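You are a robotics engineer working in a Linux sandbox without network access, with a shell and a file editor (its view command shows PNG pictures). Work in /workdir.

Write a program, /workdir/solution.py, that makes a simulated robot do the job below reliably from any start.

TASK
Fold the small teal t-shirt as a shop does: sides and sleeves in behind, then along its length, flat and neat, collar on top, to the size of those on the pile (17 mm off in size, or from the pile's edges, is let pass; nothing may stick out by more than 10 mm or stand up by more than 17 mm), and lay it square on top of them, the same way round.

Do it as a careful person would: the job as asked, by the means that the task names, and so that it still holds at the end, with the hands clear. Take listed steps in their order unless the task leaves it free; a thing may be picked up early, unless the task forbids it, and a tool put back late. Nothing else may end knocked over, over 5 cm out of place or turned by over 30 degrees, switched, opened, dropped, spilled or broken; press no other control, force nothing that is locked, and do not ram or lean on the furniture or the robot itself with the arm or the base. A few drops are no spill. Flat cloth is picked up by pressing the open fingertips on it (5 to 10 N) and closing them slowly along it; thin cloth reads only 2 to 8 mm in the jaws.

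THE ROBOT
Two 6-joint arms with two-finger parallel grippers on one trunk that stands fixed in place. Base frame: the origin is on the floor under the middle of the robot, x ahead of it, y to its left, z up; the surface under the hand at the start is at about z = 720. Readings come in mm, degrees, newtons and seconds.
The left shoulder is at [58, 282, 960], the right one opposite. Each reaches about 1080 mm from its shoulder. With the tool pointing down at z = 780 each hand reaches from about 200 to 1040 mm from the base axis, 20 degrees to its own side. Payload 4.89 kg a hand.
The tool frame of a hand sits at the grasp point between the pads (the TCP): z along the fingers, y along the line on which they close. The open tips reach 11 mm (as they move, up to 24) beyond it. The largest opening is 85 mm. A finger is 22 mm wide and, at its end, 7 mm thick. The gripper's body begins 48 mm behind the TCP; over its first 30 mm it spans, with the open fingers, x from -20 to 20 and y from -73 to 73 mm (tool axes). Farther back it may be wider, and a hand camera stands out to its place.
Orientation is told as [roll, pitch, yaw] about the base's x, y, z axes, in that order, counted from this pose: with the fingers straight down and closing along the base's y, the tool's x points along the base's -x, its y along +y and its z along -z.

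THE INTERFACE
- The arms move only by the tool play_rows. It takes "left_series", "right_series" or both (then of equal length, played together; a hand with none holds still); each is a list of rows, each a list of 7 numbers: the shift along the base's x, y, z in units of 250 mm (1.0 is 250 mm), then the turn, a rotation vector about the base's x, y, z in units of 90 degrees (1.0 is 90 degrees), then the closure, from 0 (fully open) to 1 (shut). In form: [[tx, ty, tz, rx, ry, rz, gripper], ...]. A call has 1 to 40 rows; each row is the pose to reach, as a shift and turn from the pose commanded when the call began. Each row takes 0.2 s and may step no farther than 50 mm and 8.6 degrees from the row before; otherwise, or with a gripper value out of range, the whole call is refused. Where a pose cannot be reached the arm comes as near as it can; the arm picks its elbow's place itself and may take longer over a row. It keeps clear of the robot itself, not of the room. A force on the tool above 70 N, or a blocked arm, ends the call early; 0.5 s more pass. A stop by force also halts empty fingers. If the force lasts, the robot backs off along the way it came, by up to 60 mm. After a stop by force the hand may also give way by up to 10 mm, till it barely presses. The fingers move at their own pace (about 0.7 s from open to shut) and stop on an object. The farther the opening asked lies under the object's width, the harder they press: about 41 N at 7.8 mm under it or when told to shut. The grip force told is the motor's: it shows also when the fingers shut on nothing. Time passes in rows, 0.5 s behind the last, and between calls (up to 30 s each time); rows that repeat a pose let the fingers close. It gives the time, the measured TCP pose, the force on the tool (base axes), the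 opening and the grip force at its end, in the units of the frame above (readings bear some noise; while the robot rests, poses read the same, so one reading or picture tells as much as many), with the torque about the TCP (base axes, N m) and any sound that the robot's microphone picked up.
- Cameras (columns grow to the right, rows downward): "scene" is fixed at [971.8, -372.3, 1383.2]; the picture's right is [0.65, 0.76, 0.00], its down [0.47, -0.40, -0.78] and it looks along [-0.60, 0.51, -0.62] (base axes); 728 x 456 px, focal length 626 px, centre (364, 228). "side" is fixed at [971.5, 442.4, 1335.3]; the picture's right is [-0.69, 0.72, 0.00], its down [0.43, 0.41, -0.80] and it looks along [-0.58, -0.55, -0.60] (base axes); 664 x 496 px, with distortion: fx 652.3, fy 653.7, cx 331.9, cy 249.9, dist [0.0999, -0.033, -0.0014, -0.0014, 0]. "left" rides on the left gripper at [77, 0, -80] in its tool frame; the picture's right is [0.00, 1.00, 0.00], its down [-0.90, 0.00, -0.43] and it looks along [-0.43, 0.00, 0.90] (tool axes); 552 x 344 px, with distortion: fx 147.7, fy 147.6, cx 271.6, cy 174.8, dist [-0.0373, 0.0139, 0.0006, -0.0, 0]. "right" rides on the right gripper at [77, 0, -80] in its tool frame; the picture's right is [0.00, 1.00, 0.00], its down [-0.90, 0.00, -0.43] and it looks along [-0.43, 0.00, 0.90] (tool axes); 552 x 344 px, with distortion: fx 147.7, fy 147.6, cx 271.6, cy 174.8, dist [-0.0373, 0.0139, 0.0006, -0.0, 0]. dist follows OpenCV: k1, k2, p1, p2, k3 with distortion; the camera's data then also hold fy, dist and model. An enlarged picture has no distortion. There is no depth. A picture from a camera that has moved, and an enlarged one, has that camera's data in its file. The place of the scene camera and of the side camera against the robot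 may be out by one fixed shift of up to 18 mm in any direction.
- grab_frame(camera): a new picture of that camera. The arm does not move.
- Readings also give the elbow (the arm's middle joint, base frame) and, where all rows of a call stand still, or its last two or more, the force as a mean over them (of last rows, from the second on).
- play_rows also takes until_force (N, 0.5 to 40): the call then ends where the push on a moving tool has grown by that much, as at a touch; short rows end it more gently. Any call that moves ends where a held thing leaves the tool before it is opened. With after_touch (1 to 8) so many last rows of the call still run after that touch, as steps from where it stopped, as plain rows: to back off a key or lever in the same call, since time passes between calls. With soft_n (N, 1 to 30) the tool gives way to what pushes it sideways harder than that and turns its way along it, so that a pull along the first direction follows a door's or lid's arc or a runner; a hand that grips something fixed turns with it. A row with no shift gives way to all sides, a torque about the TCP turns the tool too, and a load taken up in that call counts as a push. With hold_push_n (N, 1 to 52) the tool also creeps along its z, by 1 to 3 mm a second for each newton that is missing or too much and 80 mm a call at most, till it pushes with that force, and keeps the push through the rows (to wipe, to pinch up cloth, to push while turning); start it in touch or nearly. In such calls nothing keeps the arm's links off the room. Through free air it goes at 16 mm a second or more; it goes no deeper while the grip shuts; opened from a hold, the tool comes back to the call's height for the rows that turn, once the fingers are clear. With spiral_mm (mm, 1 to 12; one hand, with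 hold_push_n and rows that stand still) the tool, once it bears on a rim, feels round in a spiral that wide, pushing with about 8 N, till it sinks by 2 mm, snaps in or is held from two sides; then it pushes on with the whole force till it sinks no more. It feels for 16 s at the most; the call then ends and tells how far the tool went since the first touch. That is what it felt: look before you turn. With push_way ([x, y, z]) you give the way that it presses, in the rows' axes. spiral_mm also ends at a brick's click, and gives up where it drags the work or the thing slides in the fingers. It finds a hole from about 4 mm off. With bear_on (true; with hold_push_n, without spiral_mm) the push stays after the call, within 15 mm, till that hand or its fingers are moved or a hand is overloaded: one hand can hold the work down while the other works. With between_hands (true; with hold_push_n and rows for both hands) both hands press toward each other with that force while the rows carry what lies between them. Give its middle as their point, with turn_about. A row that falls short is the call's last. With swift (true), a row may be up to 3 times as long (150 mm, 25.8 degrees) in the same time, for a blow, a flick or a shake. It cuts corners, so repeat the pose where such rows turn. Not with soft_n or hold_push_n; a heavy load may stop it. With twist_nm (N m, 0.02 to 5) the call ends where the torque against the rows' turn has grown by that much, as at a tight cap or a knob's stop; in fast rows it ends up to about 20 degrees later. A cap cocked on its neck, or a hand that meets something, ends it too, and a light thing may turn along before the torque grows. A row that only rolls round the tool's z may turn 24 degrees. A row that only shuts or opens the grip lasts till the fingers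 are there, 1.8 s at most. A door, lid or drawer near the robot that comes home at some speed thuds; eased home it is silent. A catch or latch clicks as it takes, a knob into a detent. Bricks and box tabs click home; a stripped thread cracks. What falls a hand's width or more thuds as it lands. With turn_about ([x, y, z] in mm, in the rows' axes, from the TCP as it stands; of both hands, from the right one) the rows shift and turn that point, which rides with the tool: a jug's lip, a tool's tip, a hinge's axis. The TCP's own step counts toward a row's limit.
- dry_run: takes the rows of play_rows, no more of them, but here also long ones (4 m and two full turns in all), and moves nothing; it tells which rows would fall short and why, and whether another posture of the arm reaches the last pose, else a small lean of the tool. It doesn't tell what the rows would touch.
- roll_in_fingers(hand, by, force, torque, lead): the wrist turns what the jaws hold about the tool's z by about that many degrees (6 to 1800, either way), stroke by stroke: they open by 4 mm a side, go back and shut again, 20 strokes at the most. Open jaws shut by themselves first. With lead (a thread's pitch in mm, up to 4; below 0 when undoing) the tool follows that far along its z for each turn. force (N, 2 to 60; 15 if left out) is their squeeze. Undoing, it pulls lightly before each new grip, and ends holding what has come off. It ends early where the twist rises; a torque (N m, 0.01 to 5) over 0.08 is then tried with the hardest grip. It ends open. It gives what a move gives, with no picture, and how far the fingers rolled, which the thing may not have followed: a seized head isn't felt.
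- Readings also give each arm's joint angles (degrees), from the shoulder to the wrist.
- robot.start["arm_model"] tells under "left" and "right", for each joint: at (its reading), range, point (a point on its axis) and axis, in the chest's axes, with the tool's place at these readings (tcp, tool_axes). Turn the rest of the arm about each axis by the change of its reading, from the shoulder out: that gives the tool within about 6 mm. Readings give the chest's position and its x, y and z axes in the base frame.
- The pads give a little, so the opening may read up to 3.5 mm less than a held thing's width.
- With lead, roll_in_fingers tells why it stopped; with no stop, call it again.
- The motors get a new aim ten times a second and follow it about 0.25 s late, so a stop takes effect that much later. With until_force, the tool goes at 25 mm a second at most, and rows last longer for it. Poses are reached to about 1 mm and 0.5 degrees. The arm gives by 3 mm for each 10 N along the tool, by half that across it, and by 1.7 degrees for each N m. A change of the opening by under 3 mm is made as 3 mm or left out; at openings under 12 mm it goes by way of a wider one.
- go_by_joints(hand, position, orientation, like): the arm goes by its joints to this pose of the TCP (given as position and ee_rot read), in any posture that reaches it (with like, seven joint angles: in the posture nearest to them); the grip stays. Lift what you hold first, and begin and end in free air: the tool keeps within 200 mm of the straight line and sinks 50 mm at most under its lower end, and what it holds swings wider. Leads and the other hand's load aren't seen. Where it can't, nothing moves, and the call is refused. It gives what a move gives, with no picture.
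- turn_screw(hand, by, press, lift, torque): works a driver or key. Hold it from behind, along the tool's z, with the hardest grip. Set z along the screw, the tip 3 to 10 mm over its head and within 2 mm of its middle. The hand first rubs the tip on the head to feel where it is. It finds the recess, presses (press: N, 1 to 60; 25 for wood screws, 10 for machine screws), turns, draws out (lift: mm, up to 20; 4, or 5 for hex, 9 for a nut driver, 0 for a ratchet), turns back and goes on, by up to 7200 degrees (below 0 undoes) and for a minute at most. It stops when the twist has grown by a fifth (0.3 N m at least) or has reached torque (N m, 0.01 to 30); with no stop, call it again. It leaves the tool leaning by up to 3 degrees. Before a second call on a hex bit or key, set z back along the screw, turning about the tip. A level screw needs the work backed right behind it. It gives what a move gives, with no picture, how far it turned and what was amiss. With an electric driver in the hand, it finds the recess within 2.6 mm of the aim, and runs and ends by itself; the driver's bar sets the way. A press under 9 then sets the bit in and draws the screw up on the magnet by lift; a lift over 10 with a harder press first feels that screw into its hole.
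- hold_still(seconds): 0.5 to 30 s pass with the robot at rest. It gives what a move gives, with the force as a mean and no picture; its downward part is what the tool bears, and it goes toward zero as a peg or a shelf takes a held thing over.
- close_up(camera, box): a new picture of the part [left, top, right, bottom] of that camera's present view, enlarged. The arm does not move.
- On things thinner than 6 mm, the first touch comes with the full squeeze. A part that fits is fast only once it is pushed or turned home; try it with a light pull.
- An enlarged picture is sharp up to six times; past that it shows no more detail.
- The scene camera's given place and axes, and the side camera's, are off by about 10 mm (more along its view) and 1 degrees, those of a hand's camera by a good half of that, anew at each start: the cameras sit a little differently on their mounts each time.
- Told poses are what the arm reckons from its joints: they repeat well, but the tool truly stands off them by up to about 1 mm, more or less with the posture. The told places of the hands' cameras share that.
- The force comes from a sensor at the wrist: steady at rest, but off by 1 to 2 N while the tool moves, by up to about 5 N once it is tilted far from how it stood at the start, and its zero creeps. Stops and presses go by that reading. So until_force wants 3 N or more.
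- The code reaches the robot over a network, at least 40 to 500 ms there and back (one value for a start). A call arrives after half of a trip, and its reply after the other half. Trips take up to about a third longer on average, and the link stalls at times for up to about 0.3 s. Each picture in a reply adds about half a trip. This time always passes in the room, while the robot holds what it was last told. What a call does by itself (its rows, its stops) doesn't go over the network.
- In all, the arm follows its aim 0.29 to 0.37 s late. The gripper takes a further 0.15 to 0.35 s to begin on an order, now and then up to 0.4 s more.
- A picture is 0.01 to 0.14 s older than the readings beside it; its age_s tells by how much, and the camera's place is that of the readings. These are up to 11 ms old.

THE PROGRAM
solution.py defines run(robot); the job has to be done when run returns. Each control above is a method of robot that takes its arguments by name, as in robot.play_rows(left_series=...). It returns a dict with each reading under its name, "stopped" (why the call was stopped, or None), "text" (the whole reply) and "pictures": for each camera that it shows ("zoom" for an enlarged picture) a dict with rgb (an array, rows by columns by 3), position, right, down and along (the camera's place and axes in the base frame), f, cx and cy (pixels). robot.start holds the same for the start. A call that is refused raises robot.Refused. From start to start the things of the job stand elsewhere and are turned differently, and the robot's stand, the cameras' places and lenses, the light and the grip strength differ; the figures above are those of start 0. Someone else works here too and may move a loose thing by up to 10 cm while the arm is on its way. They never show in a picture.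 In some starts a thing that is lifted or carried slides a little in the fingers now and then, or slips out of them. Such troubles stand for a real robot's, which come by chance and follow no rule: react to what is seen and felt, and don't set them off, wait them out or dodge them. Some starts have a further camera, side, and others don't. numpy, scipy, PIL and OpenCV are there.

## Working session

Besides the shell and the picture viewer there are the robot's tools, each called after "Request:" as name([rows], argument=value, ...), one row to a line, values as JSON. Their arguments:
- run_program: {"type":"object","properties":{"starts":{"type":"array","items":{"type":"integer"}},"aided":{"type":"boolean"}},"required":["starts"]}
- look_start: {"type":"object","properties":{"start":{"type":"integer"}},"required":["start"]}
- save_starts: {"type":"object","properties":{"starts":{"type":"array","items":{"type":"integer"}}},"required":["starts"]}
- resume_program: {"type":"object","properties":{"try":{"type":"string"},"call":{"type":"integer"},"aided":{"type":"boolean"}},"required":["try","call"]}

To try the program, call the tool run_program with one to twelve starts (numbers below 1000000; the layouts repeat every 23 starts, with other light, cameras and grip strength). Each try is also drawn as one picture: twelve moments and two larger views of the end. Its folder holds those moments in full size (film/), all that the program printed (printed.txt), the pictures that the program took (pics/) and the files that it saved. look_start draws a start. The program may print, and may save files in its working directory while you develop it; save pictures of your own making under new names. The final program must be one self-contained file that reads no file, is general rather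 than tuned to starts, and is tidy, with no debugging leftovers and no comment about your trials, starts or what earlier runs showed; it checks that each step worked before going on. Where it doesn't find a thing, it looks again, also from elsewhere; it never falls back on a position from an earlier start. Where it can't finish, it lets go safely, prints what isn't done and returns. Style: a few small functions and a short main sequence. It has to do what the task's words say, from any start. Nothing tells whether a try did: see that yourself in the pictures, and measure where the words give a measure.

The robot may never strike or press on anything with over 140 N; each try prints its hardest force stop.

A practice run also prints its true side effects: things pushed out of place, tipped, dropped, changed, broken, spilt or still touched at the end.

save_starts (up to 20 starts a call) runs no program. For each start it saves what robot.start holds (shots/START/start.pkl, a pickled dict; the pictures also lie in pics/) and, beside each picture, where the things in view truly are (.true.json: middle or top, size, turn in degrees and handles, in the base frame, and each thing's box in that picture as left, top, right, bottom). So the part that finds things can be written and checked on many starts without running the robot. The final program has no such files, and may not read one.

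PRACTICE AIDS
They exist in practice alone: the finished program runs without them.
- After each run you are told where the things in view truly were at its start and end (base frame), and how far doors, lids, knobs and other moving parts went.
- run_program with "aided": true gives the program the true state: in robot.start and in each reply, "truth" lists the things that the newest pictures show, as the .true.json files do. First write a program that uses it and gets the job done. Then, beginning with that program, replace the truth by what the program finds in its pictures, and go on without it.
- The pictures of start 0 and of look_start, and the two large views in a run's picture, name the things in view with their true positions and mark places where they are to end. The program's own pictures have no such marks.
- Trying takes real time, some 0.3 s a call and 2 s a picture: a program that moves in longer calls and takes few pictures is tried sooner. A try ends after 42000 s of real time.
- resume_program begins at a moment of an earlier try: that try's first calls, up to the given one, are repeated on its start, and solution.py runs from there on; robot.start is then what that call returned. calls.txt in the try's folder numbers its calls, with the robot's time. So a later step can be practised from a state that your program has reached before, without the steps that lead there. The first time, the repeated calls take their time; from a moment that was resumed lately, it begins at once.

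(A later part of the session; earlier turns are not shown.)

```bash
cd /workdir/dev; cat p_base.py
```

```text
"""Folds the teal t-shirt as a shop does and lays it on the pile.

The shirt is shaken out and laid face down. Its sides and sleeves are turned in, then its hem onto
the collar end. Lifted by that crease and laid from the pile's far edge, it comes to lie collar up.

All places are in a table frame: x runs from the table's front edge inward, y to the left
along that edge from the middle of the free lane, z up from the table top (mm, degrees).
A hand pose is [x, y, z of the shut fingertips, yaw, lean toward x, lean toward y, jaw gap].
"""
from collections import namedtuple
from contextlib import contextmanager, suppress
from functools import partial
from itertools import combinations, product

import cv2
import numpy as np
from scipy.interpolate import interp1d
from scipy.optimize import least_squares
from scipy.spatial.transform import Rotation

HANDS = ('left', 'right')
SIDE = {'left': 1, 'right': -1}
OTHER = {'left': 'right', 'right': 'left'}
TABLE_Z = 720.0
FINGER = 24.0                       # shut fingertips beyond the TCP
OPEN = 85.0
SPAN = 490.0                        # the shirt from sleeve to sleeve
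LENGTH = 439.0                      # and from hem to collar
AREA = 111500.0                     # up to the shoulders it covers at least so much when it lies without pleats
WALL_GAP = 75.0                     # between the table's right end and the wall
RIM = 13.0                          # a folded shirt's outline lies so far under its top
SPREAD = 25.0                       # the sides' folds open out by so much as the shirt is laid on the pile
TOLERANCE = 17.0
AHEAD, LEFT = np.array([1.0, 0.0]), np.array([0.0, 1.0])
FACING = {'left': -90, 'right': 90}     # yaws at which the jaws close along x, with the cameras outside

Box = namedtuple('Box', 'centre axis length width')
# A point of the cloth's edge, the way out of the cloth there, a yaw to stay near, and the fingers' lean.
Grip = namedtuple('Grip', 'edge outward yaw lean', defaults=[np.zeros(2)])
# How far inside the edge the inner finger lands, the jaw gap, the tilt that lowers the outer finger, the push,
# and the shove inward that makes up for the way the closing finger drags the cloth.
Bite = namedtuple('Bite', 'depth gap tilt force shove', defaults=[0])
# On the crease: the fingers' sideways lean, their forward lean at the end of the lay,
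# their distance from the shirt's middle, and that from the line between the hands.
Hold = namedtuple('Hold', 'slant pitch across skew', defaults=[0])
HEAP = Bite(22.5, 45, 0, 7)
LOOSE_SLEEVE = Bite(28, 40, 0, 7)
HEM = Bite(20, 32, 5, 7)
SIDE_EDGE = Bite(19, 32, 2, 7, 14)
SLEEVE = Bite(21, 32, 3, 7, 10)
STRIP = Bite(23, 35, 7, 9, 13)
CREASE = Bite(33, 41, 9, 10)


class Failed(Exception):
    """A step did not work and cannot be made good."""


class Mishap(Failed):
    """A step went wrong in a way that a fresh start may mend."""


class OutOfReach(Mishap):
    """A hand cannot get to the place that it is to pinch."""


class Slipped(Mishap):
    """The cloth left the fingers while it was carried."""


# ---------------------------------------------------------------- geometry

def unit(v):
    return np.asarray(v, float) / max(np.linalg.norm(v), 1e-9)


def perp(v):
    return np.array([-v[1], v[0]])


def heading(v):
    return np.degrees(np.arctan2(v[1], v[0]))


def toward(angle):
    return np.array([np.cos(np.radians(angle)), np.sin(np.radians(angle))])


def clearance(box, point):
    offset = np.abs(np.array([box.axis, perp(box.axis)]) @ (point - box.centre))
    return np.linalg.norm(np.maximum(0, offset - (box.length / 2, box.width / 2)))


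def extreme(points, way):
    if not len(points):
        raise Mishap('the cloth does not lie where it should')
    return points[np.argmax(points @ way)]


def pose(xy, z, yaw=0.0, lean=(0, 0), gap=0.0):
    return np.array([xy[0], xy[1], z, yaw, lean[0], lean[1], gap], float)


def jaw_yaw(axis, near):
    """The yaw nearest to `near` at which the jaws close along `axis`."""
    return (heading(axis) - near) % 180 - 90 + near


def attitude(turn):
    """The yaw and lean of a turn."""
    axes = turn.as_matrix()
    lean = -unit(axes[:2, 2]) * np.degrees(np.arccos(min(1, axes[2, 2])))
    return (Rotation.from_rotvec([-lean[1], lean[0], 0], degrees=True) * turn).as_rotvec(degrees=True)[2], lean


def tool_pose(poses):
    """TCP positions and turns of hand poses."""
    turn = (Rotation.from_rotvec(poses[:, [5, 4, 4]] * [1, -1, 0], degrees=True)
            * Rotation.from_rotvec(poses[:, [3, 3, 3]] * [0, 0, 1], degrees=True))
    axes = turn.as_matrix()
    tcp = poses[:, :3] + FINGER * axes[:, :, 2]
    tcp[:, 2] += 9 * np.abs(axes[:, 2, 0])
    return tcp, turn


# ---------------------------------------------------------------- arms

class Arms:
    """Moves both hands and takes their pictures, in the table frame."""

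    def __init__(self, robot):
        self.robot, self.reading = robot, robot.start
        self.mount = {hand: np.zeros(6) for hand in HANDS}
        self.at = {hand: pose((0, 0), 0, gap=OPEN) for hand in HANDS}
        self.origin, self.turn = np.array([0, 0, TABLE_Z]), Rotation.identity()
        self.wall = np.array([-50, -2000])      # the corner at which the wall on the right begins
        self.last_view = None
        self.shift_frame((0, 0), 0)

    def shift_frame(self, origin, angle):
        self.origin = self.origin + self.turn.apply([*origin, 0])
        self.turn = self.turn * Rotation.from_euler('z', angle, degrees=True)
        self.base = {hand: self.local([60, 420 * SIDE[hand], 960]) for hand in HANDS}
        for hand in HANDS:
            self.resync(hand)

    def local(self, point):
        return self.turn.inv().apply(np.asarray(point) - self.origin)

    def resync(self, hand):
        """Takes the hand's pose from the last reading."""
        turn = self.turn.inv() * Rotation.from_euler('xyz', self.reading[hand + '_ee_rot'], degrees=True)
        axes = turn.as_matrix()
        tip = self.local(self.reading[hand + '_position']) - FINGER * axes[:, 2]
        self.at[hand] = pose(tip, tip[2] - 9 * abs(axes[2, 0]), *attitude(turn), self.at[hand][6])

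    def joints(self, hand, poses):
        """The places of the elbow and the three wrist joints at these poses, and the arm's stretch."""
        tcp, turn = tool_pose(np.atleast_2d(poses))
        back = turn.as_matrix()[:, :, 2]
        third = tcp + 242 * back - self.base[hand]
        plane = (np.arctan2(third[:, 1], third[:, 0])
                 + SIDE[hand] * np.arcsin(np.minimum(1, 134 / np.hypot(third[:, 0], third[:, 1]))))
        ahead, across = np.c_[np.cos(plane), np.sin(plane), 0 * plane], np.c_[-np.sin(plane), np.cos(plane), 0 * plane]
        link = np.cross(across, back)
        second = third - 100 * link / np.linalg.norm(link, axis=1, keepdims=True)
        first = second + 134 * SIDE[hand] * across
        stretch = np.linalg.norm(first, axis=1)
        rise = (np.arctan2(first[:, 2], (first * ahead).sum(1))
                + np.arccos(np.clip((stretch ** 2 + 425 ** 2 - 392 ** 2) / (850 * stretch), -1, 1)))
        elbow = 425 * (np.cos(rise)[:, None] * ahead + np.outer(np.sin(rise), [0, 0, 1]))
        return np.array([elbow, first, second, third]) + self.base[hand], stretch

    def spare_reach(self, hand, poses):
        return 817 - self.joints(hand, poses)[1]

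    def room(self, hand, poses):
        """How far the arm is from the shoulders, the chest and the wall."""
        joints, stretch = self.joints(hand, poses)
        wrist = (joints[1:] - self.local([0, 0, 0])) @ self.turn.as_matrix().T
        arm = np.vstack([np.linspace(joints[0], joints[1], 9), joints[2:]])
        return np.min([stretch - 170, np.linalg.norm((joints[3] - self.base[hand])[:, :2], axis=1) - 170,
                       np.linalg.norm((joints[1:] - self.base[OTHER[hand]])[..., :2], axis=2).min(0) - 300,
                       np.maximum(wrist[..., 0] - 210, np.abs(wrist[..., 1]) - 360).min(0),
                       np.maximum(arm[..., 1] - self.wall[1], self.wall[0] - arm[..., 0]).min(0) - 74], 0)

    def roomy(self, paths):
        """The paths, with the tools' lean changed, for all alike, as little as gives the arms room."""
        changes = np.zeros((33 * 33, 7))
        changes[:, 4:6] = np.mgrid[-48:49:3, -48:49:3].reshape(2, -1).T
        best = [changes[0] * 0]
        for index in range(25, 201, 25):
            if all(self.room(hand, path[index])[0] > 0 for hand, path in paths.items()):
                best.append(best[0])
                continue
            cost = (changes ** 2 + (changes - best[-1]) ** 2 / 2).sum(1)
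            for hand, path in paths.items():
                options = path[index] + changes
                too_flat = np.linalg.norm(options[:, 4:6], axis=1) > 46
                cost += 20 * np.minimum(0, self.room(hand, options)) ** 2 + 1e4 * too_flat
            best.append(changes[np.argmin(cost)])
        change = interp1d(range(0, 201, 25), best, axis=0)(range(201))
        return {hand: self.leaned(hand, path + change) for hand, path in paths.items()}

    def shortfall(self, hand, poses, margin=11):
        """How much reach or room the arm lacks at these poses."""
        return np.max([margin - self.spare_reach(hand, poses), 1 - self.room(hand, poses), np.zeros(len(poses))], 0)

    def leaned(self, hand, poses):
        """The poses, leaning away from the arm as far as reach demands."""
        poses = np.array(poses, float, ndmin=2)
        out = poses[:, :2] - self.base[hand][:2]
        out /= np.linalg.norm(out, axis=1, keepdims=True) + 1e-9
        steepest = np.interp(poses[:, 2], [0, 220], [45, 72])
        for _ in range(180):
            short = (self.spare_reach(hand, poses) < 10) & ((poses[:, 4:6] * out).sum(1) < steepest)
            if not short.any():
                break
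            poses[short, 4:6] += 0.5 * out[short]
        return poses

    def reaches(self, hand, target):
        target = self.leaned(hand, target)
        return np.linalg.norm(target[0, 4:6]) <= 36 and self.spare_reach(hand, target)[0] > 5

    def plan(self, ways, step):
        """Rows through each hand's waypoints, within the limits of a step."""
        rows = {hand: [self.at[hand]] for hand in ways}
        for leg, limit in enumerate(np.broadcast_to(step, len(next(iter(ways.values()))))):
            if all(np.allclose(way[leg][:6], [self.at[hand], *way][leg][:6]) for hand, way in ways.items()):
                for hand, way in ways.items():      # only a row that stands quite still waits for the fingers
                    rows[hand].append(np.r_[rows[hand][-1][:6], way[leg][6]])
                continue
            fine = self.roomy({hand: np.linspace(rows[hand][-1], way[leg], 201) for hand, way in ways.items()})
            cost = np.full(200, 1e-9)
            for poses in fine.values():
                tcp, turn = tool_pose(poses)
                cost = np.max([cost, np.linalg.norm(np.diff(tcp, axis=0), axis=1) / limit,
                               np.degrees((turn[1:] * turn[:-1].inv()).magnitude()) / 7.6], axis=0)
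            total = np.r_[0, np.cumsum(cost)]
            marks = np.linspace(0, total[-1], int(np.ceil(total[-1])) + 1)[1:]
            for hand, poses in fine.items():
                rows[hand] += list(np.stack([np.interp(marks, total, column) for column in poses.T], 1))
        return {hand: np.array(poses[1:]) for hand, poses in rows.items()}

    def series(self, rows):
        arguments = {}
        for hand, poses in rows.items():
            tcp, turn = tool_pose(np.vstack([self.at[hand], poses]))
            shifts = self.turn.apply(tcp[1:] - tcp[0]) / 250
            turns = self.turn.apply((turn[1:] * turn[0].inv()).as_rotvec(degrees=True)) / 90
            arguments[hand + '_series'] = np.c_[shifts, turns, np.clip(1 - poses[:, 6] / OPEN, 0, 1)].tolist()
        return arguments

    def can_move(self, ways):
        rows = {hand: poses[:40] for hand, poses in self.plan(ways, 48).items()}
        return 'short' not in self.robot.dry_run(**self.series(rows))['text']

    def move(self, ways, step=48, **options):
        """Moves through the waypoints; False where the move was stopped or fell short."""
        rows = self.plan(ways, step)
        for first in range(0, len(next(iter(rows.values()))), 40):
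            part = {hand: poses[first:first + 40] for hand, poses in rows.items()}
            self.reading = self.robot.play_rows(**self.series(part), **options)
            self.at.update({hand: poses[-1] for hand, poses in part.items()})
            if self.reading['stopped'] or 'short' in self.reading['text']:
                for hand in part:
                    self.resync(hand)
                return False
        return True

    def shifted(self, hand, xy=(0, 0), up=0, gap=None):
        target = self.at[hand] + pose(xy, up)
        target[6] = target[6] if gap is None else gap
        return target

    def raised(self, hand, z):
        return self.shifted(hand, up=max(0, z - self.at[hand][2]))

    def shut(self):
        return [hand for hand in HANDS if self.at[hand][6] == 0]

    def holds(self, hand):
        return 0.4 < self.reading[hand + '_grip_width'] < 20

    def push(self, hand):
        return self.reading[hand + '_force'][2]

    def picture(self, hand):
        """An enlarged picture of the part of a hand camera's view that the fingers leave free."""
        lens = self.robot.start['pictures'][hand]
        box = np.array([-1.03, -1.1, 1.03, 0.19]) * lens['f'] + [lens['cx'], lens['cy']] * 2
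        reply = self.robot.close_up(camera=hand, box=[int(max(0, side)) for side in box])
        return dict(reply['pictures']['zoom'], hand=hand)

    def wide_picture(self, hand):
        return dict(self.robot.grab_frame(camera=hand)['pictures'][hand], hand=hand)

    def camera(self, picture, mount=None):
        """Place and axes (as columns) of a picture's camera, corrected for how it sits on its mount."""
        mount = self.mount[picture['hand']] if mount is None else mount
        axes = self.turn.inv().as_matrix() @ np.c_[picture['right'], picture['down'], picture['along']]
        return (self.local(picture['position']) + axes @ mount[:3],
                axes @ Rotation.from_rotvec(mount[3:], degrees=True).as_matrix())


# ---------------------------------------------------------------- seeing

def top_view(arms, picture, z, centre=(250, 0), half=(480, 640), res=2.0):
    """The picture laid onto the plane at height z: colours (black where unseen) and each pixel's place."""
    grid = np.dstack(np.meshgrid(*[np.arange(c - h, c + h, res) for c, h in zip(centre, half)], indexing='ij'))
    place, axes = arms.camera(picture)
    ray = (np.dstack([grid, np.full(grid.shape[:2], z)]) - place) @ axes
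    flat = np.clip(ray[..., :2] / np.maximum(ray[..., 2:], 1), -2.3, 2.3)
    k1, k2 = picture.get('dist', (0, 0))[:2]
    r2 = (flat ** 2).sum(2, keepdims=True)
    pixel = flat * (1 + k1 * r2 + k2 * r2 ** 2) * picture['f'] + [picture['cx'] - 0.5, picture['cy'] - 0.5]
    rgb = cv2.remap(np.maximum(picture['rgb'], 1), pixel.astype(np.float32), None, cv2.INTER_LINEAR)
    return rgb.astype(np.float32), grid


def seen(rgb, margin=3):
    return cv2.erode((rgb.min(2) >= 1).astype(np.uint8), np.ones((2 * margin + 1,) * 2)) > 0


def channels(rgb):
    return cv2.GaussianBlur(rgb, (0, 0), 0.8).transpose(2, 0, 1)


def is_teal(rgb):
    """Where the picture is teal, allowing for its colour cast and its compressed highlights."""
    red, green, blue = channels(rgb)
    grey = (red > 0.8 * green) & (red < 1.12 * green) & (green > 60) & (green < 210)
    cast = np.median(red[grey] / green[grey]) if grey.sum() > 200 else 0.95
    true_red, true_green = (np.minimum(light, 200) - 55 * np.log(1 - np.clip(light - 200, 0, 53) / 56)
                            for light in (red, green))
    return ((true_red < 0.81 * cast * true_green - 2) & (red < 0.93 * cast * green)
            & (blue > 0.75 * green) & (blue < 1.38 * green))


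def blobs(mask):
    """The filled patches of a mask, largest first."""
    mask = cv2.morphologyEx(mask.astype(np.uint8), cv2.MORPH_OPEN, np.ones((3, 3)))
    contours = cv2.findContours(mask, cv2.RETR_EXTERNAL, cv2.CHAIN_APPROX_SIMPLE)[0]
    return [cv2.drawContours(np.zeros_like(mask), [contour], 0, 1, -1) > 0
            for contour in sorted(contours, key=cv2.contourArea, reverse=True)[:6]]


def shirt_in(arms, pictures, z, **window):
    """The places, 2 mm apart, that the shirt covers (None where it is not in view), and whether all of it shows."""
    teal = covered = np.False_
    for picture in pictures:
        rgb, grid = top_view(arms, picture, z, **window)
        teal, covered = teal | is_teal(rgb) & ~covered, covered | seen(rgb)
    patches = blobs(teal)
    if not patches or patches[0].sum() < 400:
        return None, False
    return grid[patches[0]], covered[patches[0]].all()


def shirt_points(arms, picture, z=6, **window):
    return shirt_in(arms, [picture], z, **window)[0]


def shows_print(arms, picture):
    """Whether the shirt's yellow print faces up."""
    rgb, grid = top_view(arms, picture, 6)
    red, green, blue = channels(rgb)
    shirt = cv2.morphologyEx(blobs(is_teal(rgb))[0].astype(np.uint8), cv2.MORPH_CLOSE, np.ones((41, 41))) > 0
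    return ((red > 1.12 * blue) & (green > 1.1 * blue) & shirt & (grid[..., 0] > 10)).sum() > 250


def profile(points, centre, axis, stations):
    """The right and left bound of the points at these stations along an axis."""
    along, across = (points - centre) @ axis, (points - centre) @ perp(axis)
    slices = [across[np.abs(along - station) <= max(3, np.abs(along - station).min())] for station in stations]
    return np.array([(part.min() - 1, part.max() + 1) for part in slices])


def fit_box(points, axis, band=(0.15, 0.75)):
    """The box whose sides follow those of the points within a band of their length."""
    centre = points.mean(0)
    for _ in range(3):
        along = (points - centre) @ axis
        ends = np.partition(along, (6, -7))[[6, -7]]
        stations = ends[0] + np.linspace(*band, 21) * (ends[1] - ends[0])
        bounds = profile(points, centre, axis, stations)
        middle = bounds.mean(1)
        slope = np.median([(middle[j] - middle[i]) / (stations[j] - stations[i])
                           for i, j in combinations(range(21), 2)])
        offset = np.median(middle - slope * (stations - ends.mean()))
        centre, axis = centre + axis * ends.mean() + perp(axis) * offset, unit(axis + slope * perp(axis))
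    return Box(centre, axis, ends[1] - ends[0] + 3, np.median(np.diff(bounds)))


def features(arms, picture):
    """Rays (in the camera's axes), descriptors and directions of a picture's distinct spots."""
    rgb, grid = top_view(arms, picture, 15, (130, 0), (520, 640), 1.6)
    grey = np.clip(np.log(rgb.mean(2) + 12) * 90 - 240, 0, 255).astype(np.uint8)
    finder = cv2.SIFT_create(1000, contrastThreshold=0.01)
    spots, descriptors = finder.detectAndCompute(grey, seen(rgb, 7).astype(np.uint8))
    places = grid[0, 0] + (np.array([spot.pt[::-1] for spot in spots]).reshape(-1, 2) - 0.25) * 1.6
    place, axes = arms.camera(picture)
    rays = (np.c_[places, np.full(len(places), 15)] - place) @ axes
    return rays / np.linalg.norm(rays, axis=1, keepdims=True), descriptors, np.radians([spot.angle for spot in spots])


def ray_misses(camera_a, camera_b, rays_a, rays_b):
    """By how many pixels pairs of rays fail to meet."""
    a, b, baseline = rays_a @ camera_a[1].T, rays_b @ camera_b[1].T, camera_b[0] - camera_a[0]
    return 250 * np.cross(a, b) @ baseline / np.sqrt((np.cross(baseline, a) ** 2 + np.cross(baseline, b) ** 2).sum(1))


def calibrate(arms, pictures):
    """Finds how the hand cameras sit on their mounts, so that rays to the same spot meet."""
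    found = [(index, features(arms, picture)) for index, picture in enumerate(pictures)]
    pairs = []
    for (i, a), (j, b) in combinations([entry for entry in found if len(entry[1][0]) > 10], 2):
        match = np.array([(best.queryIdx, best.trainIdx) for best, second in cv2.BFMatcher().knnMatch(a[1], b[1], k=2)
                          if best.distance < 0.8 * second.distance], int).reshape(-1, 2).T
        rays = a[0][match[0]], b[0][match[1]]
        good = ((np.abs(ray_misses(arms.camera(pictures[i]), arms.camera(pictures[j]), *rays)) < 9)
                & (np.cos(a[2][match[0]] - b[2][match[1]]) > 0.95))
        pairs.append((i, j, rays[0][good], rays[1][good]))

    def residuals(mounts, scale):
        cameras = [arms.camera(p, mounts.reshape(2, 6)[HANDS.index(p['hand'])]) for p in pictures]
        miss = np.concatenate([[]] + [ray_misses(cameras[i], cameras[j], a, b) for i, j, a, b in pairs])
        return np.r_[scale * np.sign(miss) * np.sqrt(np.log1p((miss / scale) ** 2)),
                     mounts / np.tile([13, 13, 25, 1.3, 1.3, 1.3], 2)]

    mounts = np.zeros(12)
    for scale in (2, 0.4):
        mounts = least_squares(residuals, mounts, args=(scale,)).x
    arms.mount = dict(zip(HANDS, mounts.reshape(2, 6)))


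def find_edge(arms, pictures, heap):
    """The table's front edge, as the floor's straight border: its point before the heap and its normal's angle."""
    border = []
    for picture in pictures:
        rgb, grid = top_view(arms, picture, 0, heap, (600, 600), 3)
        red, green, blue = channels(rgb)
        floor = ((red > 1.15 * green) & (red > 1.45 * blue)).astype(np.uint8)
        floor = cv2.morphologyEx(floor, cv2.MORPH_OPEN, np.ones((3, 3))) > 0
        border.append(grid[floor & ~np.roll(floor, -1, 0) & seen(rgb)] + [1.5, 0] - heap)
    border = np.vstack(border)
    bins = np.arange(-500, -100, 2)
    votes = {angle: np.convolve(np.histogram(border @ toward(angle), bins)[0], [1, 2, 2, 2, 1], 'same')
             for angle in np.arange(-70, 70, 0.5)}
    angle = max(votes, key=lambda key: votes[key].max())
    if votes[angle].max() < 120:
        return None
    return heap + toward(angle) * (bins[votes[angle].argmax()] + 1), angle


def pile_points(arms, picture, z):
    """The places and colours of the pile's top shirt: the nearest coloured patch of its size on the right."""
    rgb, grid = top_view(arms, picture, z)
    colour = cv2.GaussianBlur(rgb, (0, 0), 0.8)
    tint = colour / (colour.sum(2, keepdims=True) + 3)
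    vivid = (np.ptp(colour, axis=2) > 0.45 * colour.max(2) + 3) & ~is_teal(rgb) & (grid[..., 0] > 15)
    patches = [patch for patch in blobs(vivid) if 6000 < patch.sum() < 22000 and grid[patch][:, 1].mean() < 0]
    if not patches:
        return None
    patch = max(patches, key=lambda patch: grid[patch][:, 1].mean())
    top = blobs(patch & (np.linalg.norm(tint - np.median(tint[patch], 0), axis=2) < 0.085))[0]
    if not seen(rgb)[top].all():
        return None
    return grid[top], top, rgb


def pile_box(points, top, rgb):
    """The pile's box, its axis toward the end that shows the collar's seams."""
    corners = cv2.boxPoints(cv2.minAreaRect(points.astype(np.float32)))
    axis = unit(max(corners[1] - corners[0], corners[2] - corners[1], key=np.linalg.norm))
    shade = np.log(cv2.GaussianBlur(rgb.sum(2), (0, 0), 1) + 9)
    seams = np.abs(shade - cv2.GaussianBlur(shade, (0, 0), 3))[top]
    inner = (cv2.erode(top.astype(np.uint8), np.ones((13, 13))) > 0)[top]
    along, across = (points - points.mean(0)) @ axis, (points - points.mean(0)) @ perp(axis)
    score = [seams[inner & (way * along > 30) & (np.abs(across) < 55)].mean() for way in (1, -1)]
    box = fit_box(points, axis if score[0] > score[1] else -axis)
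    return box._replace(length=box.length + 5, width=box.width + 8)     # the rounded rim lies in shade


def left_bound(arms, pictures, beyond):
    """Where, left of `beyond`, other things begin on the table; they show as sharp edges in several pictures."""
    cluttered = 0
    for picture in pictures:
        rgb, grid = top_view(arms, picture, 10, (250, 0), (225, 600))
        shade = np.log(cv2.GaussianBlur(rgb.sum(2), (0, 0), 1) + 30)
        sharp = (np.hypot(*np.gradient(shade)) > 0.09) & seen(rgb, 5)
        cluttered = cluttered + cv2.dilate(sharp.astype(np.uint8), np.ones((5, 5)))
    taken = grid[0, :, 1][(cluttered >= 2).sum(0) > 20]
    return taken[taken > beyond].min(initial=600) + 6


def table_end(arms, pictures, beyond):
    """Where, right of `beyond`, the table ends: the strongest straight step in shade that the pictures share."""
    steps = 0
    for picture in pictures:
        rgb, grid = top_view(arms, picture, 0, (250, beyond - 200), (230, 200))
        step = np.diff(np.log(cv2.GaussianBlur(rgb, (0, 0), 1.5) + 20), axis=1) * seen(rgb, 7)[:, 1:, None]
        steps = steps + np.abs(np.clip(step, -0.03, 0.03).mean(0)).sum(1)
    return grid[0, np.argmax(steps), 1]
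```

```bash
cd /workdir/dev; sed -n 1,360p p_act.py
```

```text
# ---------------------------------------------------------------- looking

def parked(hand):
    return pose((250, 385 * SIDE[hand]), 300, gap=OPEN)


def approach(arms, spots):
    """Brings hands to these poses from above, once the other hand, unless it holds cloth, has gone aside."""
    ways = {hand: [arms.raised(hand, 90)] + [parked(hand)] * 3 for hand in HANDS if arms.at[hand][6] > 0}
    return arms.move({**ways, **{hand: [arms.raised(hand, 90)] * 2 + [spot] * 2 for hand, spot in spots.items()}})


def view_from(arms, hand, spot):
    approach(arms, {hand: spot})
    arms.last_view = arms.picture(hand)
    return arms.last_view


def look(arms, centre, hand=None, z=6, height=385):
    """The shirt's points, seen from above a place, and from places round it till all of the shirt has shown."""
    pictures = []
    for shift in [(0, 0), (-90, 0), (120, 0), (0, -150), (0, 150)]:
        spot = pose(np.add(centre, shift), height, gap=OPEN)
        pictures.append(view_from(arms, hand or max(HANDS, key=lambda h: arms.spare_reach(h, spot)[0]), spot))
        points, complete = shirt_in(arms, pictures, z)
        if complete:
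            break
    if points is None:
        raise Failed('the teal shirt is nowhere to be seen')
    return points


def look_at_pile(arms, centre, height):
    """The pile's box, seen from above a place, or else from places round it."""
    for shift in [(0, 40), (-90, 90), (90, 90), (0, 160)]:
        found = pile_points(arms, view_from(arms, 'right', pose(np.add(centre, shift), 380, gap=OPEN)), height - RIM)
        if found:
            return pile_box(*found)
    raise Failed('the pile was not found')


def pile_height(arms, pictures):
    """How high the pile is, from where the rays to the middle of its top shirt meet."""
    found = [(arms.camera(picture)[0], pile_points(arms, picture, 50)) for picture in pictures]
    rays = np.array([(camera, [*pile_box(*top).centre, 50]) for camera, top in found if top])
    if len(rays) < 2:
        raise Failed("the pile's height could not be measured")
    cameras, middles = rays.swapaxes(0, 1)
    slopes = (middles - cameras) / (middles - cameras)[:, 2:]
    slopes -= slopes.mean(0)
    return 50 + RIM - (slopes * middles).sum() / ((slopes ** 2).sum() + 1e-4)


def first_look(arms):
    """Sets the table frame roughly, with the heap straight ahead; returns the heap's place."""
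    pictures = [dict(arms.robot.start['pictures'][hand], hand=hand) for hand in HANDS]
    for yaw, lean in [(0, -20), (0, 20), (60, 0), (-60, 0), (0, 0)]:
        patches = [shirt_points(arms, p, 25, centre=(600, 0), half=(500, 800)) for p in pictures]
        if any(patch is not None for patch in patches):
            heap = np.vstack([patch for patch in patches if patch is not None]).mean(0)
            edge = find_edge(arms, pictures, heap)
            if edge:
                arms.shift_frame(*edge)
                return np.array([np.linalg.norm(heap - edge[0]), 0])
        arms.move({hand: [pose(arms.at[hand], 385, yaw, (lean, 0), OPEN)] * 2 for hand in HANDS})
        pictures += [arms.picture(hand) for hand in HANDS]
    raise Failed("the shirt and the table's edge were not found")


def look_around(arms, heap):
    """Pictures the table from several sides, calibrates the cameras on that and refines the table frame."""
    pictures = []
    views = [(-60, 215, 385, 0, 0), (0, 190, 330, -75, 0), (0, 230, 260, 0, 14), (0, 250, 340, 65, 0)]
    for x, y, z, yaw, lean in views:
        arms.move({hand: [pose(heap + (x, y * side), z, yaw * side, (lean, 0), OPEN)] * 2
                   for hand, side in SIDE.items()})
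        pictures += [arms.picture(hand) for hand in HANDS]
    calibrate(arms, pictures)
    edge = find_edge(arms, pictures, heap)
    if edge:
        arms.shift_frame(*edge)
    return pictures


def survey(arms):
    """Sets the table frame on the free lane; returns the heap's place, the pile's box and its height."""
    heap = first_look(arms)
    pictures = look_around(arms, heap)
    sightings = [found[0].mean(0) for found in (pile_points(arms, picture, 50) for picture in pictures) if found]
    pile = look_at_pile(arms, np.median(sightings, 0) if sightings else parked('right')[:2], 60)
    half = (abs(pile.axis[0]) * pile.width + abs(pile.axis[1]) * pile.length) / 2
    arms.wall[1] = table_end(arms, pictures[1::2], pile.centre[1] - half - 25) - WALL_GAP
    pictures += [arms.last_view, view_from(arms, 'right', pose(pile.centre + (0, 170), 350, gap=OPEN))]
    height = pile_height(arms, pictures)
    pile = look_at_pile(arms, pile.centre, height)
    leftmost = left_bound(arms, pictures[::2], 200) - SPAN / 2 - 25
    between_arms = (arms.base['left'][1] + arms.base['right'][1]) / 2
    lane = min(max(between_arms, pile.centre[1] + half + SPAN / 2 + 45), leftmost)
    arms.wall[1] -= lane
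    arms.shift_frame((0, lane), 0)
    return heap - (0, lane), pile._replace(centre=pile.centre - (0, lane)), height


# ---------------------------------------------------------------- handling cloth

def over_edge(arms, hand, grip, bite):
    """The pose with the open fingertips pressed down, one on the table and one inside the cloth's edge."""
    z = np.interp(bite.gap, [30, 47], [-0.4, -1.4])
    middle = grip.edge - grip.outward * (bite.depth - bite.gap / 2)
    slants = np.arange(-45, 45.1, 0.5)
    for swing in sorted(range(-75, 76, 15), key=lambda angle: abs(angle - 1)):
        outward = toward(heading(grip.outward) + swing)
        yaw, along, tilt = jaw_yaw(outward, grip.yaw), perp(outward), outward * (grip.lean @ outward - bite.tilt)
        options = np.array([pose(middle, z, yaw, along * slant + tilt, bite.gap) for slant in slants])
        best = np.argmin(arms.shortfall(hand, options, 16) + np.abs(slants - grip.lean @ along) / 9)
        if arms.spare_reach(hand, options[best])[0] > 10:
            return options[best] + pose(along * np.clip(slants[best] / 2, -6, 6), 0)    # slanted, it stands on corners
    raise OutOfReach(f'the {hand} hand does not reach the cloth')


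def seen_closely(arms, hand, grip):
    """The grip, set on the cloth's edge or corner as the hovering hand sees it."""
    points = shirt_points(arms, arms.picture(hand), centre=grip.edge, half=(70, 70), res=1.0)
    if points is not None:
        ahead, aside = (points - grip.edge) @ grip.outward, np.abs((points - grip.edge) @ perp(grip.outward))
        best = np.argmax(ahead - 0.9 * aside - 99 * (aside > 15))
        if -14 < ahead[best] < 30 and aside[best] <= 15:
            return grip._replace(edge=points[best])
    return grip


def touch_down(arms, spots):
    """Lowers the fingertips till they bear on the cloth; returns each hand's push, or None where it was stopped."""
    unloaded = {hand: arms.push(hand) for hand in spots}
    if not arms.move({hand: [spot + pose((0, 0), 18), spot, spot] for hand, spot in spots.items()}, [48, 11, 48]):
        return None
    for _ in range(3):
        light = [hand for hand in spots if arms.push(hand) - unloaded[hand] < 3]
        if light:
            arms.move({hand: [arms.shifted(hand, up=-1.5)] for hand in light})
    return {hand: arms.push(hand) - unloaded[hand] for hand in spots}


def pinch(arms, grips, bite, refine=True):
    """Presses the open fingertips across the cloth's edge, shuts them and lifts a little; retries a miss."""
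    if any(np.linalg.norm(a.edge - b.edge) < 80 for a, b in combinations(grips.values(), 2)):
        raise Mishap('the places to pinch lie too close together')
    for deeper in (0, 5, 10):
        approach(arms, {hand: over_edge(arms, hand, grip, bite) + pose((0, 0), 110) for hand, grip in grips.items()})
        aims = {hand: seen_closely(arms, hand, grip) if refine else grip for hand, grip in grips.items()}
        wider = bite._replace(depth=bite.depth + deeper, gap=bite.gap + deeper)
        pushes = touch_down(arms, {hand: over_edge(arms, hand, grip, wider) for hand, grip in aims.items()})
        if pushes:
            ease = {hand: (-grip.outward * bite.shove, np.clip((pushes[hand] - bite.force) / 3, -2.5, 3))
                    for hand, grip in grips.items()}
            arms.move({hand: [arms.shifted(hand, xy, up), arms.shifted(hand, xy, up, 0), arms.shifted(hand, xy, 17, 0)]
                       for hand, (xy, up) in ease.items()})
            grips = {hand: grip for hand, grip in grips.items() if not arms.holds(hand)}
        if not grips:
            return
    raise Mishap('the cloth could not be pinched')


def let_go(arms, onward, gap=28, up=70):
    """Opens the hands and draws them off the cloth, each along its own way."""
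    arms.move({hand: [arms.shifted(hand, way * far, high, gap) for far, high in [(0, 0), (26, 6), (34, up)]]
               for hand, way in onward.items()})


def carry(arms, ways, step=48):
    """Moves hands that hold cloth, and checks that they got there and still hold it."""
    arrived = arms.move(ways, step)
    if not all(arms.holds(hand) for hand in ways):
        raise Slipped('the shirt slipped from the fingers')
    if not arrived:
        raise Failed('an arm was stopped while carrying the shirt')


def hang_and_lay(arms, span, goal, yaws, widest=SPAN):
    """Lifts the shirt clear, pulls it taut and drags it in over the table's edge; returns how far in it got."""
    def abreast(*stations):
        return {hand: [pose((x, goal[1] + side * span / 2), z, yaws[hand], (lean, 0)) for x, z, lean in stations]
                for hand, side in SIDE.items()}

    carry(arms, {hand: [arms.raised(hand, 110), *way] for hand, way in abreast((0, 450, 0)).items()})
    arms.move({hand: [arms.shifted(hand, LEFT * side * 60)] for hand, side in SIDE.items()}, step=3, until_force=3)
    span = min(widest, arms.at['left'][1] - arms.at['right'][1] - 5)
    last = goal[0]
    while last > 0 and not all(arms.reaches(hand, way[0]) for hand, way in abreast((last, 8, -15)).items()):
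        last -= 10
    for out, low in [(-80, 110), (-70, 190), (-50, 260), (-10, 320), (50, 340)]:
        dip = [(out - 10, 380, 0), (out, low, 0), (out + 10 + low, 40, -15)]
        if arms.can_move(abreast(*dip)):
            break
    carry(arms, abreast(*dip, (last, 8, -15)))
    arms.move({hand: [arms.shifted(hand, LEFT * side * -7)] for hand, side in SIDE.items()})    # taut cloth snaps back
    return last


def lay_hem(arms, goal, yaw):
    """Lays out the shirt that hangs by its hem. Where one arm is too short for that, the other pulls it on."""
    laid = hang_and_lay(arms, 260, goal, dict.fromkeys(HANDS, yaw))
    let_go(arms, dict.fromkeys(HANDS, AHEAD), 32, 150)
    if laid < goal[0] - 30:
        hand = max(HANDS, key=lambda hand: arms.spare_reach(hand, pose(goal, 8))[0])
        pinch(arms, {hand: Grip(np.array([laid + 10, goal[1]]), AHEAD, FACING[hand])}, HEM)
        carry(arms, {hand: [pose(goal, 8, FACING[hand], (-15, 0))]}, 20)
        let_go(arms, {hand: AHEAD}, 32, 100)


def turn_over(arms, targets, height, bow=(0, 0)):
    """Carries the held edges over in an arc, which may bow aside."""
    reach = max(np.linalg.norm(target[:2] - arms.at[hand][:2]) for hand, target in targets.items())
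    share = np.linspace(0, 1, int(reach / 35) + 3)[1:, None]
    along = share / 2 + (1 - np.cos(np.pi * share)) / 4
    arc = pose(bow, height - 16) * np.abs(np.sin(np.pi * share)) ** 0.6
    carry(arms, {hand: list(arms.at[hand] * (1 - along) + target * along + arc) for hand, target in targets.items()})


# ---------------------------------------------------------------- spreading

def take_heap(arms, points):
    """Pinches the two tips of the shirt that lie farthest apart, and returns the distance between the hands."""
    hull = cv2.convexHull(points.astype(np.float32))[:, 0]
    tips = max(combinations(hull, 2), key=lambda pair: np.linalg.norm(pair[0] - pair[1]))
    tips = sorted(tips, key=lambda tip: -tip[1])
    across = -perp(unit(tips[0] - tips[1]))
    grips = {}
    for hand, tip, inset in zip(HANDS, tips, (20, 28)):
        middle = tip + inset * unit(points[np.linalg.norm(points - tip, axis=1) < 55].mean(0) - tip)
        grips[hand] = Grip(middle, across, heading(across) + FACING[hand], perp(across) * -8 * SIDE[hand])
    pinch(arms, grips, HEAP, refine=False)
    return np.linalg.norm(arms.at['left'][:2] - arms.at['right'][:2])


def hem_corners(points, outward):
    """The corners of the edge that faces this way, by the side they lie on; None where that is no open hem."""
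    corners = {hand: extreme(points, outward + LEFT * SIDE[hand] * 0.8) for hand in HANDS}
    return corners if 250 < np.linalg.norm(corners['left'] - corners['right']) < 360 else None


def open_up(arms, points, lane, pile):
    """Shakes the heap out by its tips, then if need be by its sleeves, so that it lies open with the hem near."""
    widest = 2 * min(clearance(pile, (x, lane)) for x in range(0, 400, 10)) - 50
    hang_and_lay(arms, take_heap(arms, points), (400, lane), FACING, widest)
    held = arms.at['left'][:2]
    let_go(arms, {'left': AHEAD}, 44)
    points = look(arms, (held[0] - 200, held[1]), 'left')
    corners = hem_corners(points, -AHEAD)
    if corners and corners['left'][0] > 10 and abs(corners['left'][0] - corners['right'][0]) < 55:
        let_go(arms, {'right': AHEAD}, 32, 150)
        return
    distance = np.linalg.norm(points - held, axis=1)
    sleeve = extreme(points[(distance > 130) & (distance < 205)], unit((-0.3, 1)))
    pinch(arms, {'left': Grip(sleeve + AHEAD * 12, LEFT, 0)}, LOOSE_SLEEVE)
    hang_and_lay(arms, 370, (350, lane), FACING, widest)
    let_go(arms, dict.fromkeys(HANDS, AHEAD), 32, 150)


def strain(arms, end, lane):
    """How much reach an arm lacks to pinch, with upright fingers, the hem of a strip that was laid to this place."""
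    return max(20 - arms.spare_reach(hand, pose((end + 10, lane + 85 * side), 0))[0] for hand, side in SIDE.items())


def hem_place(arms, pile):
    """Where the hem is to lie: far in but in easy reach, with the shirt clear of the pile; or else just far in."""
    def drawback(place):
        end, lane = place
        gap = min(clearance(pile, (x, lane - (SPAN / 2 if x < end - 250 else 165))) for x in range(0, end, 20))
        return (3 * max(0, 50 - gap) + np.interp(strain(arms, end, lane), [30, 110, 125], [0, 50, 200])
                + np.interp(end, [390, 430, 480], [65, 20, 0]) - 0.1 * lane)

    places = [place for place in product(range(390, 481, 10), range(-100, 1, 10)) if strain(arms, *place) < 125]
    return min(places, key=drawback, default=(430, 0))


def open_hem(points, outward):
    corners = hem_corners(points, outward)
    if not corners:
        raise Mishap('the hem does not lie open')
    return corners


def lay_by_hem(arms, points, way, goal):
    """Takes the hem, which faces this way, by its corners and lays the shirt out again, collar near."""
    corners = open_hem(points, way)
    along = unit(corners['left'] - corners['right'])
    outward = -perp(along) * way[0]
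    yaw = FACING['left']        # both cameras away from the pile
    pinch(arms, {hand: Grip(corners[hand] - along * SIDE[hand] * 16, outward, yaw) for hand in HANDS}, HEM)
    lay_hem(arms, goal, yaw)


def turn_by_hem(arms, points, goal):
    """Takes each near hem corner with the opposite hand and lays the shirt out again, collar near, same face up."""
    corners = open_hem(points, -AHEAD)
    outward = perp(unit(corners['left'] - corners['right']))
    first = max(HANDS, key=lambda hand: arms.spare_reach(hand, pose(corners[hand] + AHEAD * 230, 0))[0])
    second, side = OTHER[first], SIDE[first]
    inward = perp(outward) * -side
    leans = {hand: LEFT * -15 * SIDE[hand] for hand in HANDS}       # these keep the wrists apart
    pinch(arms, {first: Grip(corners[second] + inward * 16, outward, FACING[first])}, HEM)
    yaw, bearing = arms.at[first][3], heading(-inward)
    carry(arms, {first: [pose(corners[first] + toward(bearing + turn) * radius, z, yaw + turn, leans[first])
                         for turn, radius, z in [(12 * side, 265, 70), (45 * side, 230, 130), (85 * side, 230, 120)]]})
    near = shirt_points(arms, view_from(arms, second, pose(corners[first], 150, FACING[first], leans[second], 32)),
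                        centre=corners[first], half=(90, 90), res=1.0)
    corner = corners[first] if near is None else extreme(near, outward + inward * 0.6)
    pinch(arms, {second: Grip(corner - inward * 16, outward, FACING[first], leans[second])}, HEM)
    middle = (arms.at[first][:2] + arms.at[second][:2]) / 2
    carry(arms, {hand: [pose(middle + toward(side * angle) * radius, z, side * yaw, leans[hand] * (1 - angle / 90))
                        for angle, z, yaw in [(0, 200, first_yaw), (45, 380, 45), (90, 450, 90)]]
                 for hand, radius, first_yaw in [(first, 115, 0), (second, -115, -40)]})
    lay_hem(arms, goal, FACING[second])


def whole(box):
    """The shirt's box, made up by what of its collar end hangs over the table's edge."""
    hidden = np.clip(LENGTH - box.length, 0, 90) * ((box.centre + box.axis * box.length / 2)[0] < -10)
    return box._replace(centre=box.centre + box.axis * hidden / 2, length=box.length + hidden)


def body_box(points):
    """The flat shirt's box, its axis from the middle of the hem end to the middle of the collar, where that shows."""
    box = fit_box(points, -AHEAD, (0.1, 0.5))
    stations = np.array([-0.3 * box.length, box.length / 2 - 20])
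    middle = profile(points, box.centre, box.axis, stations).mean(1)
    slope = np.diff(middle)[0] / np.diff(stations)[0] * (box.length > LENGTH - 15)
    return whole(box._replace(centre=box.centre + perp(box.axis) * (middle[0] - slope * stations[0]),
                              axis=unit(box.axis + slope * perp(box.axis))))


def lies_flat(points):
    """Whether the outline is that of a t-shirt spread on the table with the collar near."""
    body = body_box(points)
    bounds = profile(points, body.centre, body.axis, np.array([-0.4, -0.1, 0.22, 0.48]) * body.length)
    hem, waist, sleeves, collar = np.diff(bounds)[:, 0]
    return (body.centre[0] > 145 and body.axis[0] < -0.97 and 420 < body.length < 465
            and min(hem, waist) > 270 and sleeves > 315 and collar < 180)


def lies_smooth(points):
    """Whether the flat shirt has no pleats and both its sleeves stand well out."""
    body = body_box(points)
    along, across = (points - body.centre) @ body.axis + body.length / 2, (points - body.centre) @ perp(body.axis)
    area = 4 * ((np.abs(across) < 160) & (along < 370)).sum()
    hem = np.ptp(profile(points, body.centre, body.axis, [-0.4 * body.length]))
    return area > AREA and hem > 301 and min(across.max(), -across.min()) > 172


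def spread(arms, heap, pile):
    """Brings the shirt to lie flat and face down, collar near; returns its points."""
    goal = hem_place(arms, pile)
    open_up(arms, look(arms, heap, z=8, height=330), goal[1] / 2, pile)
    points = look(arms, (190, goal[1] / 2))
    if shows_print(arms, arms.last_view):
        lay_by_hem(arms, points, -AHEAD, goal)
    else:
```

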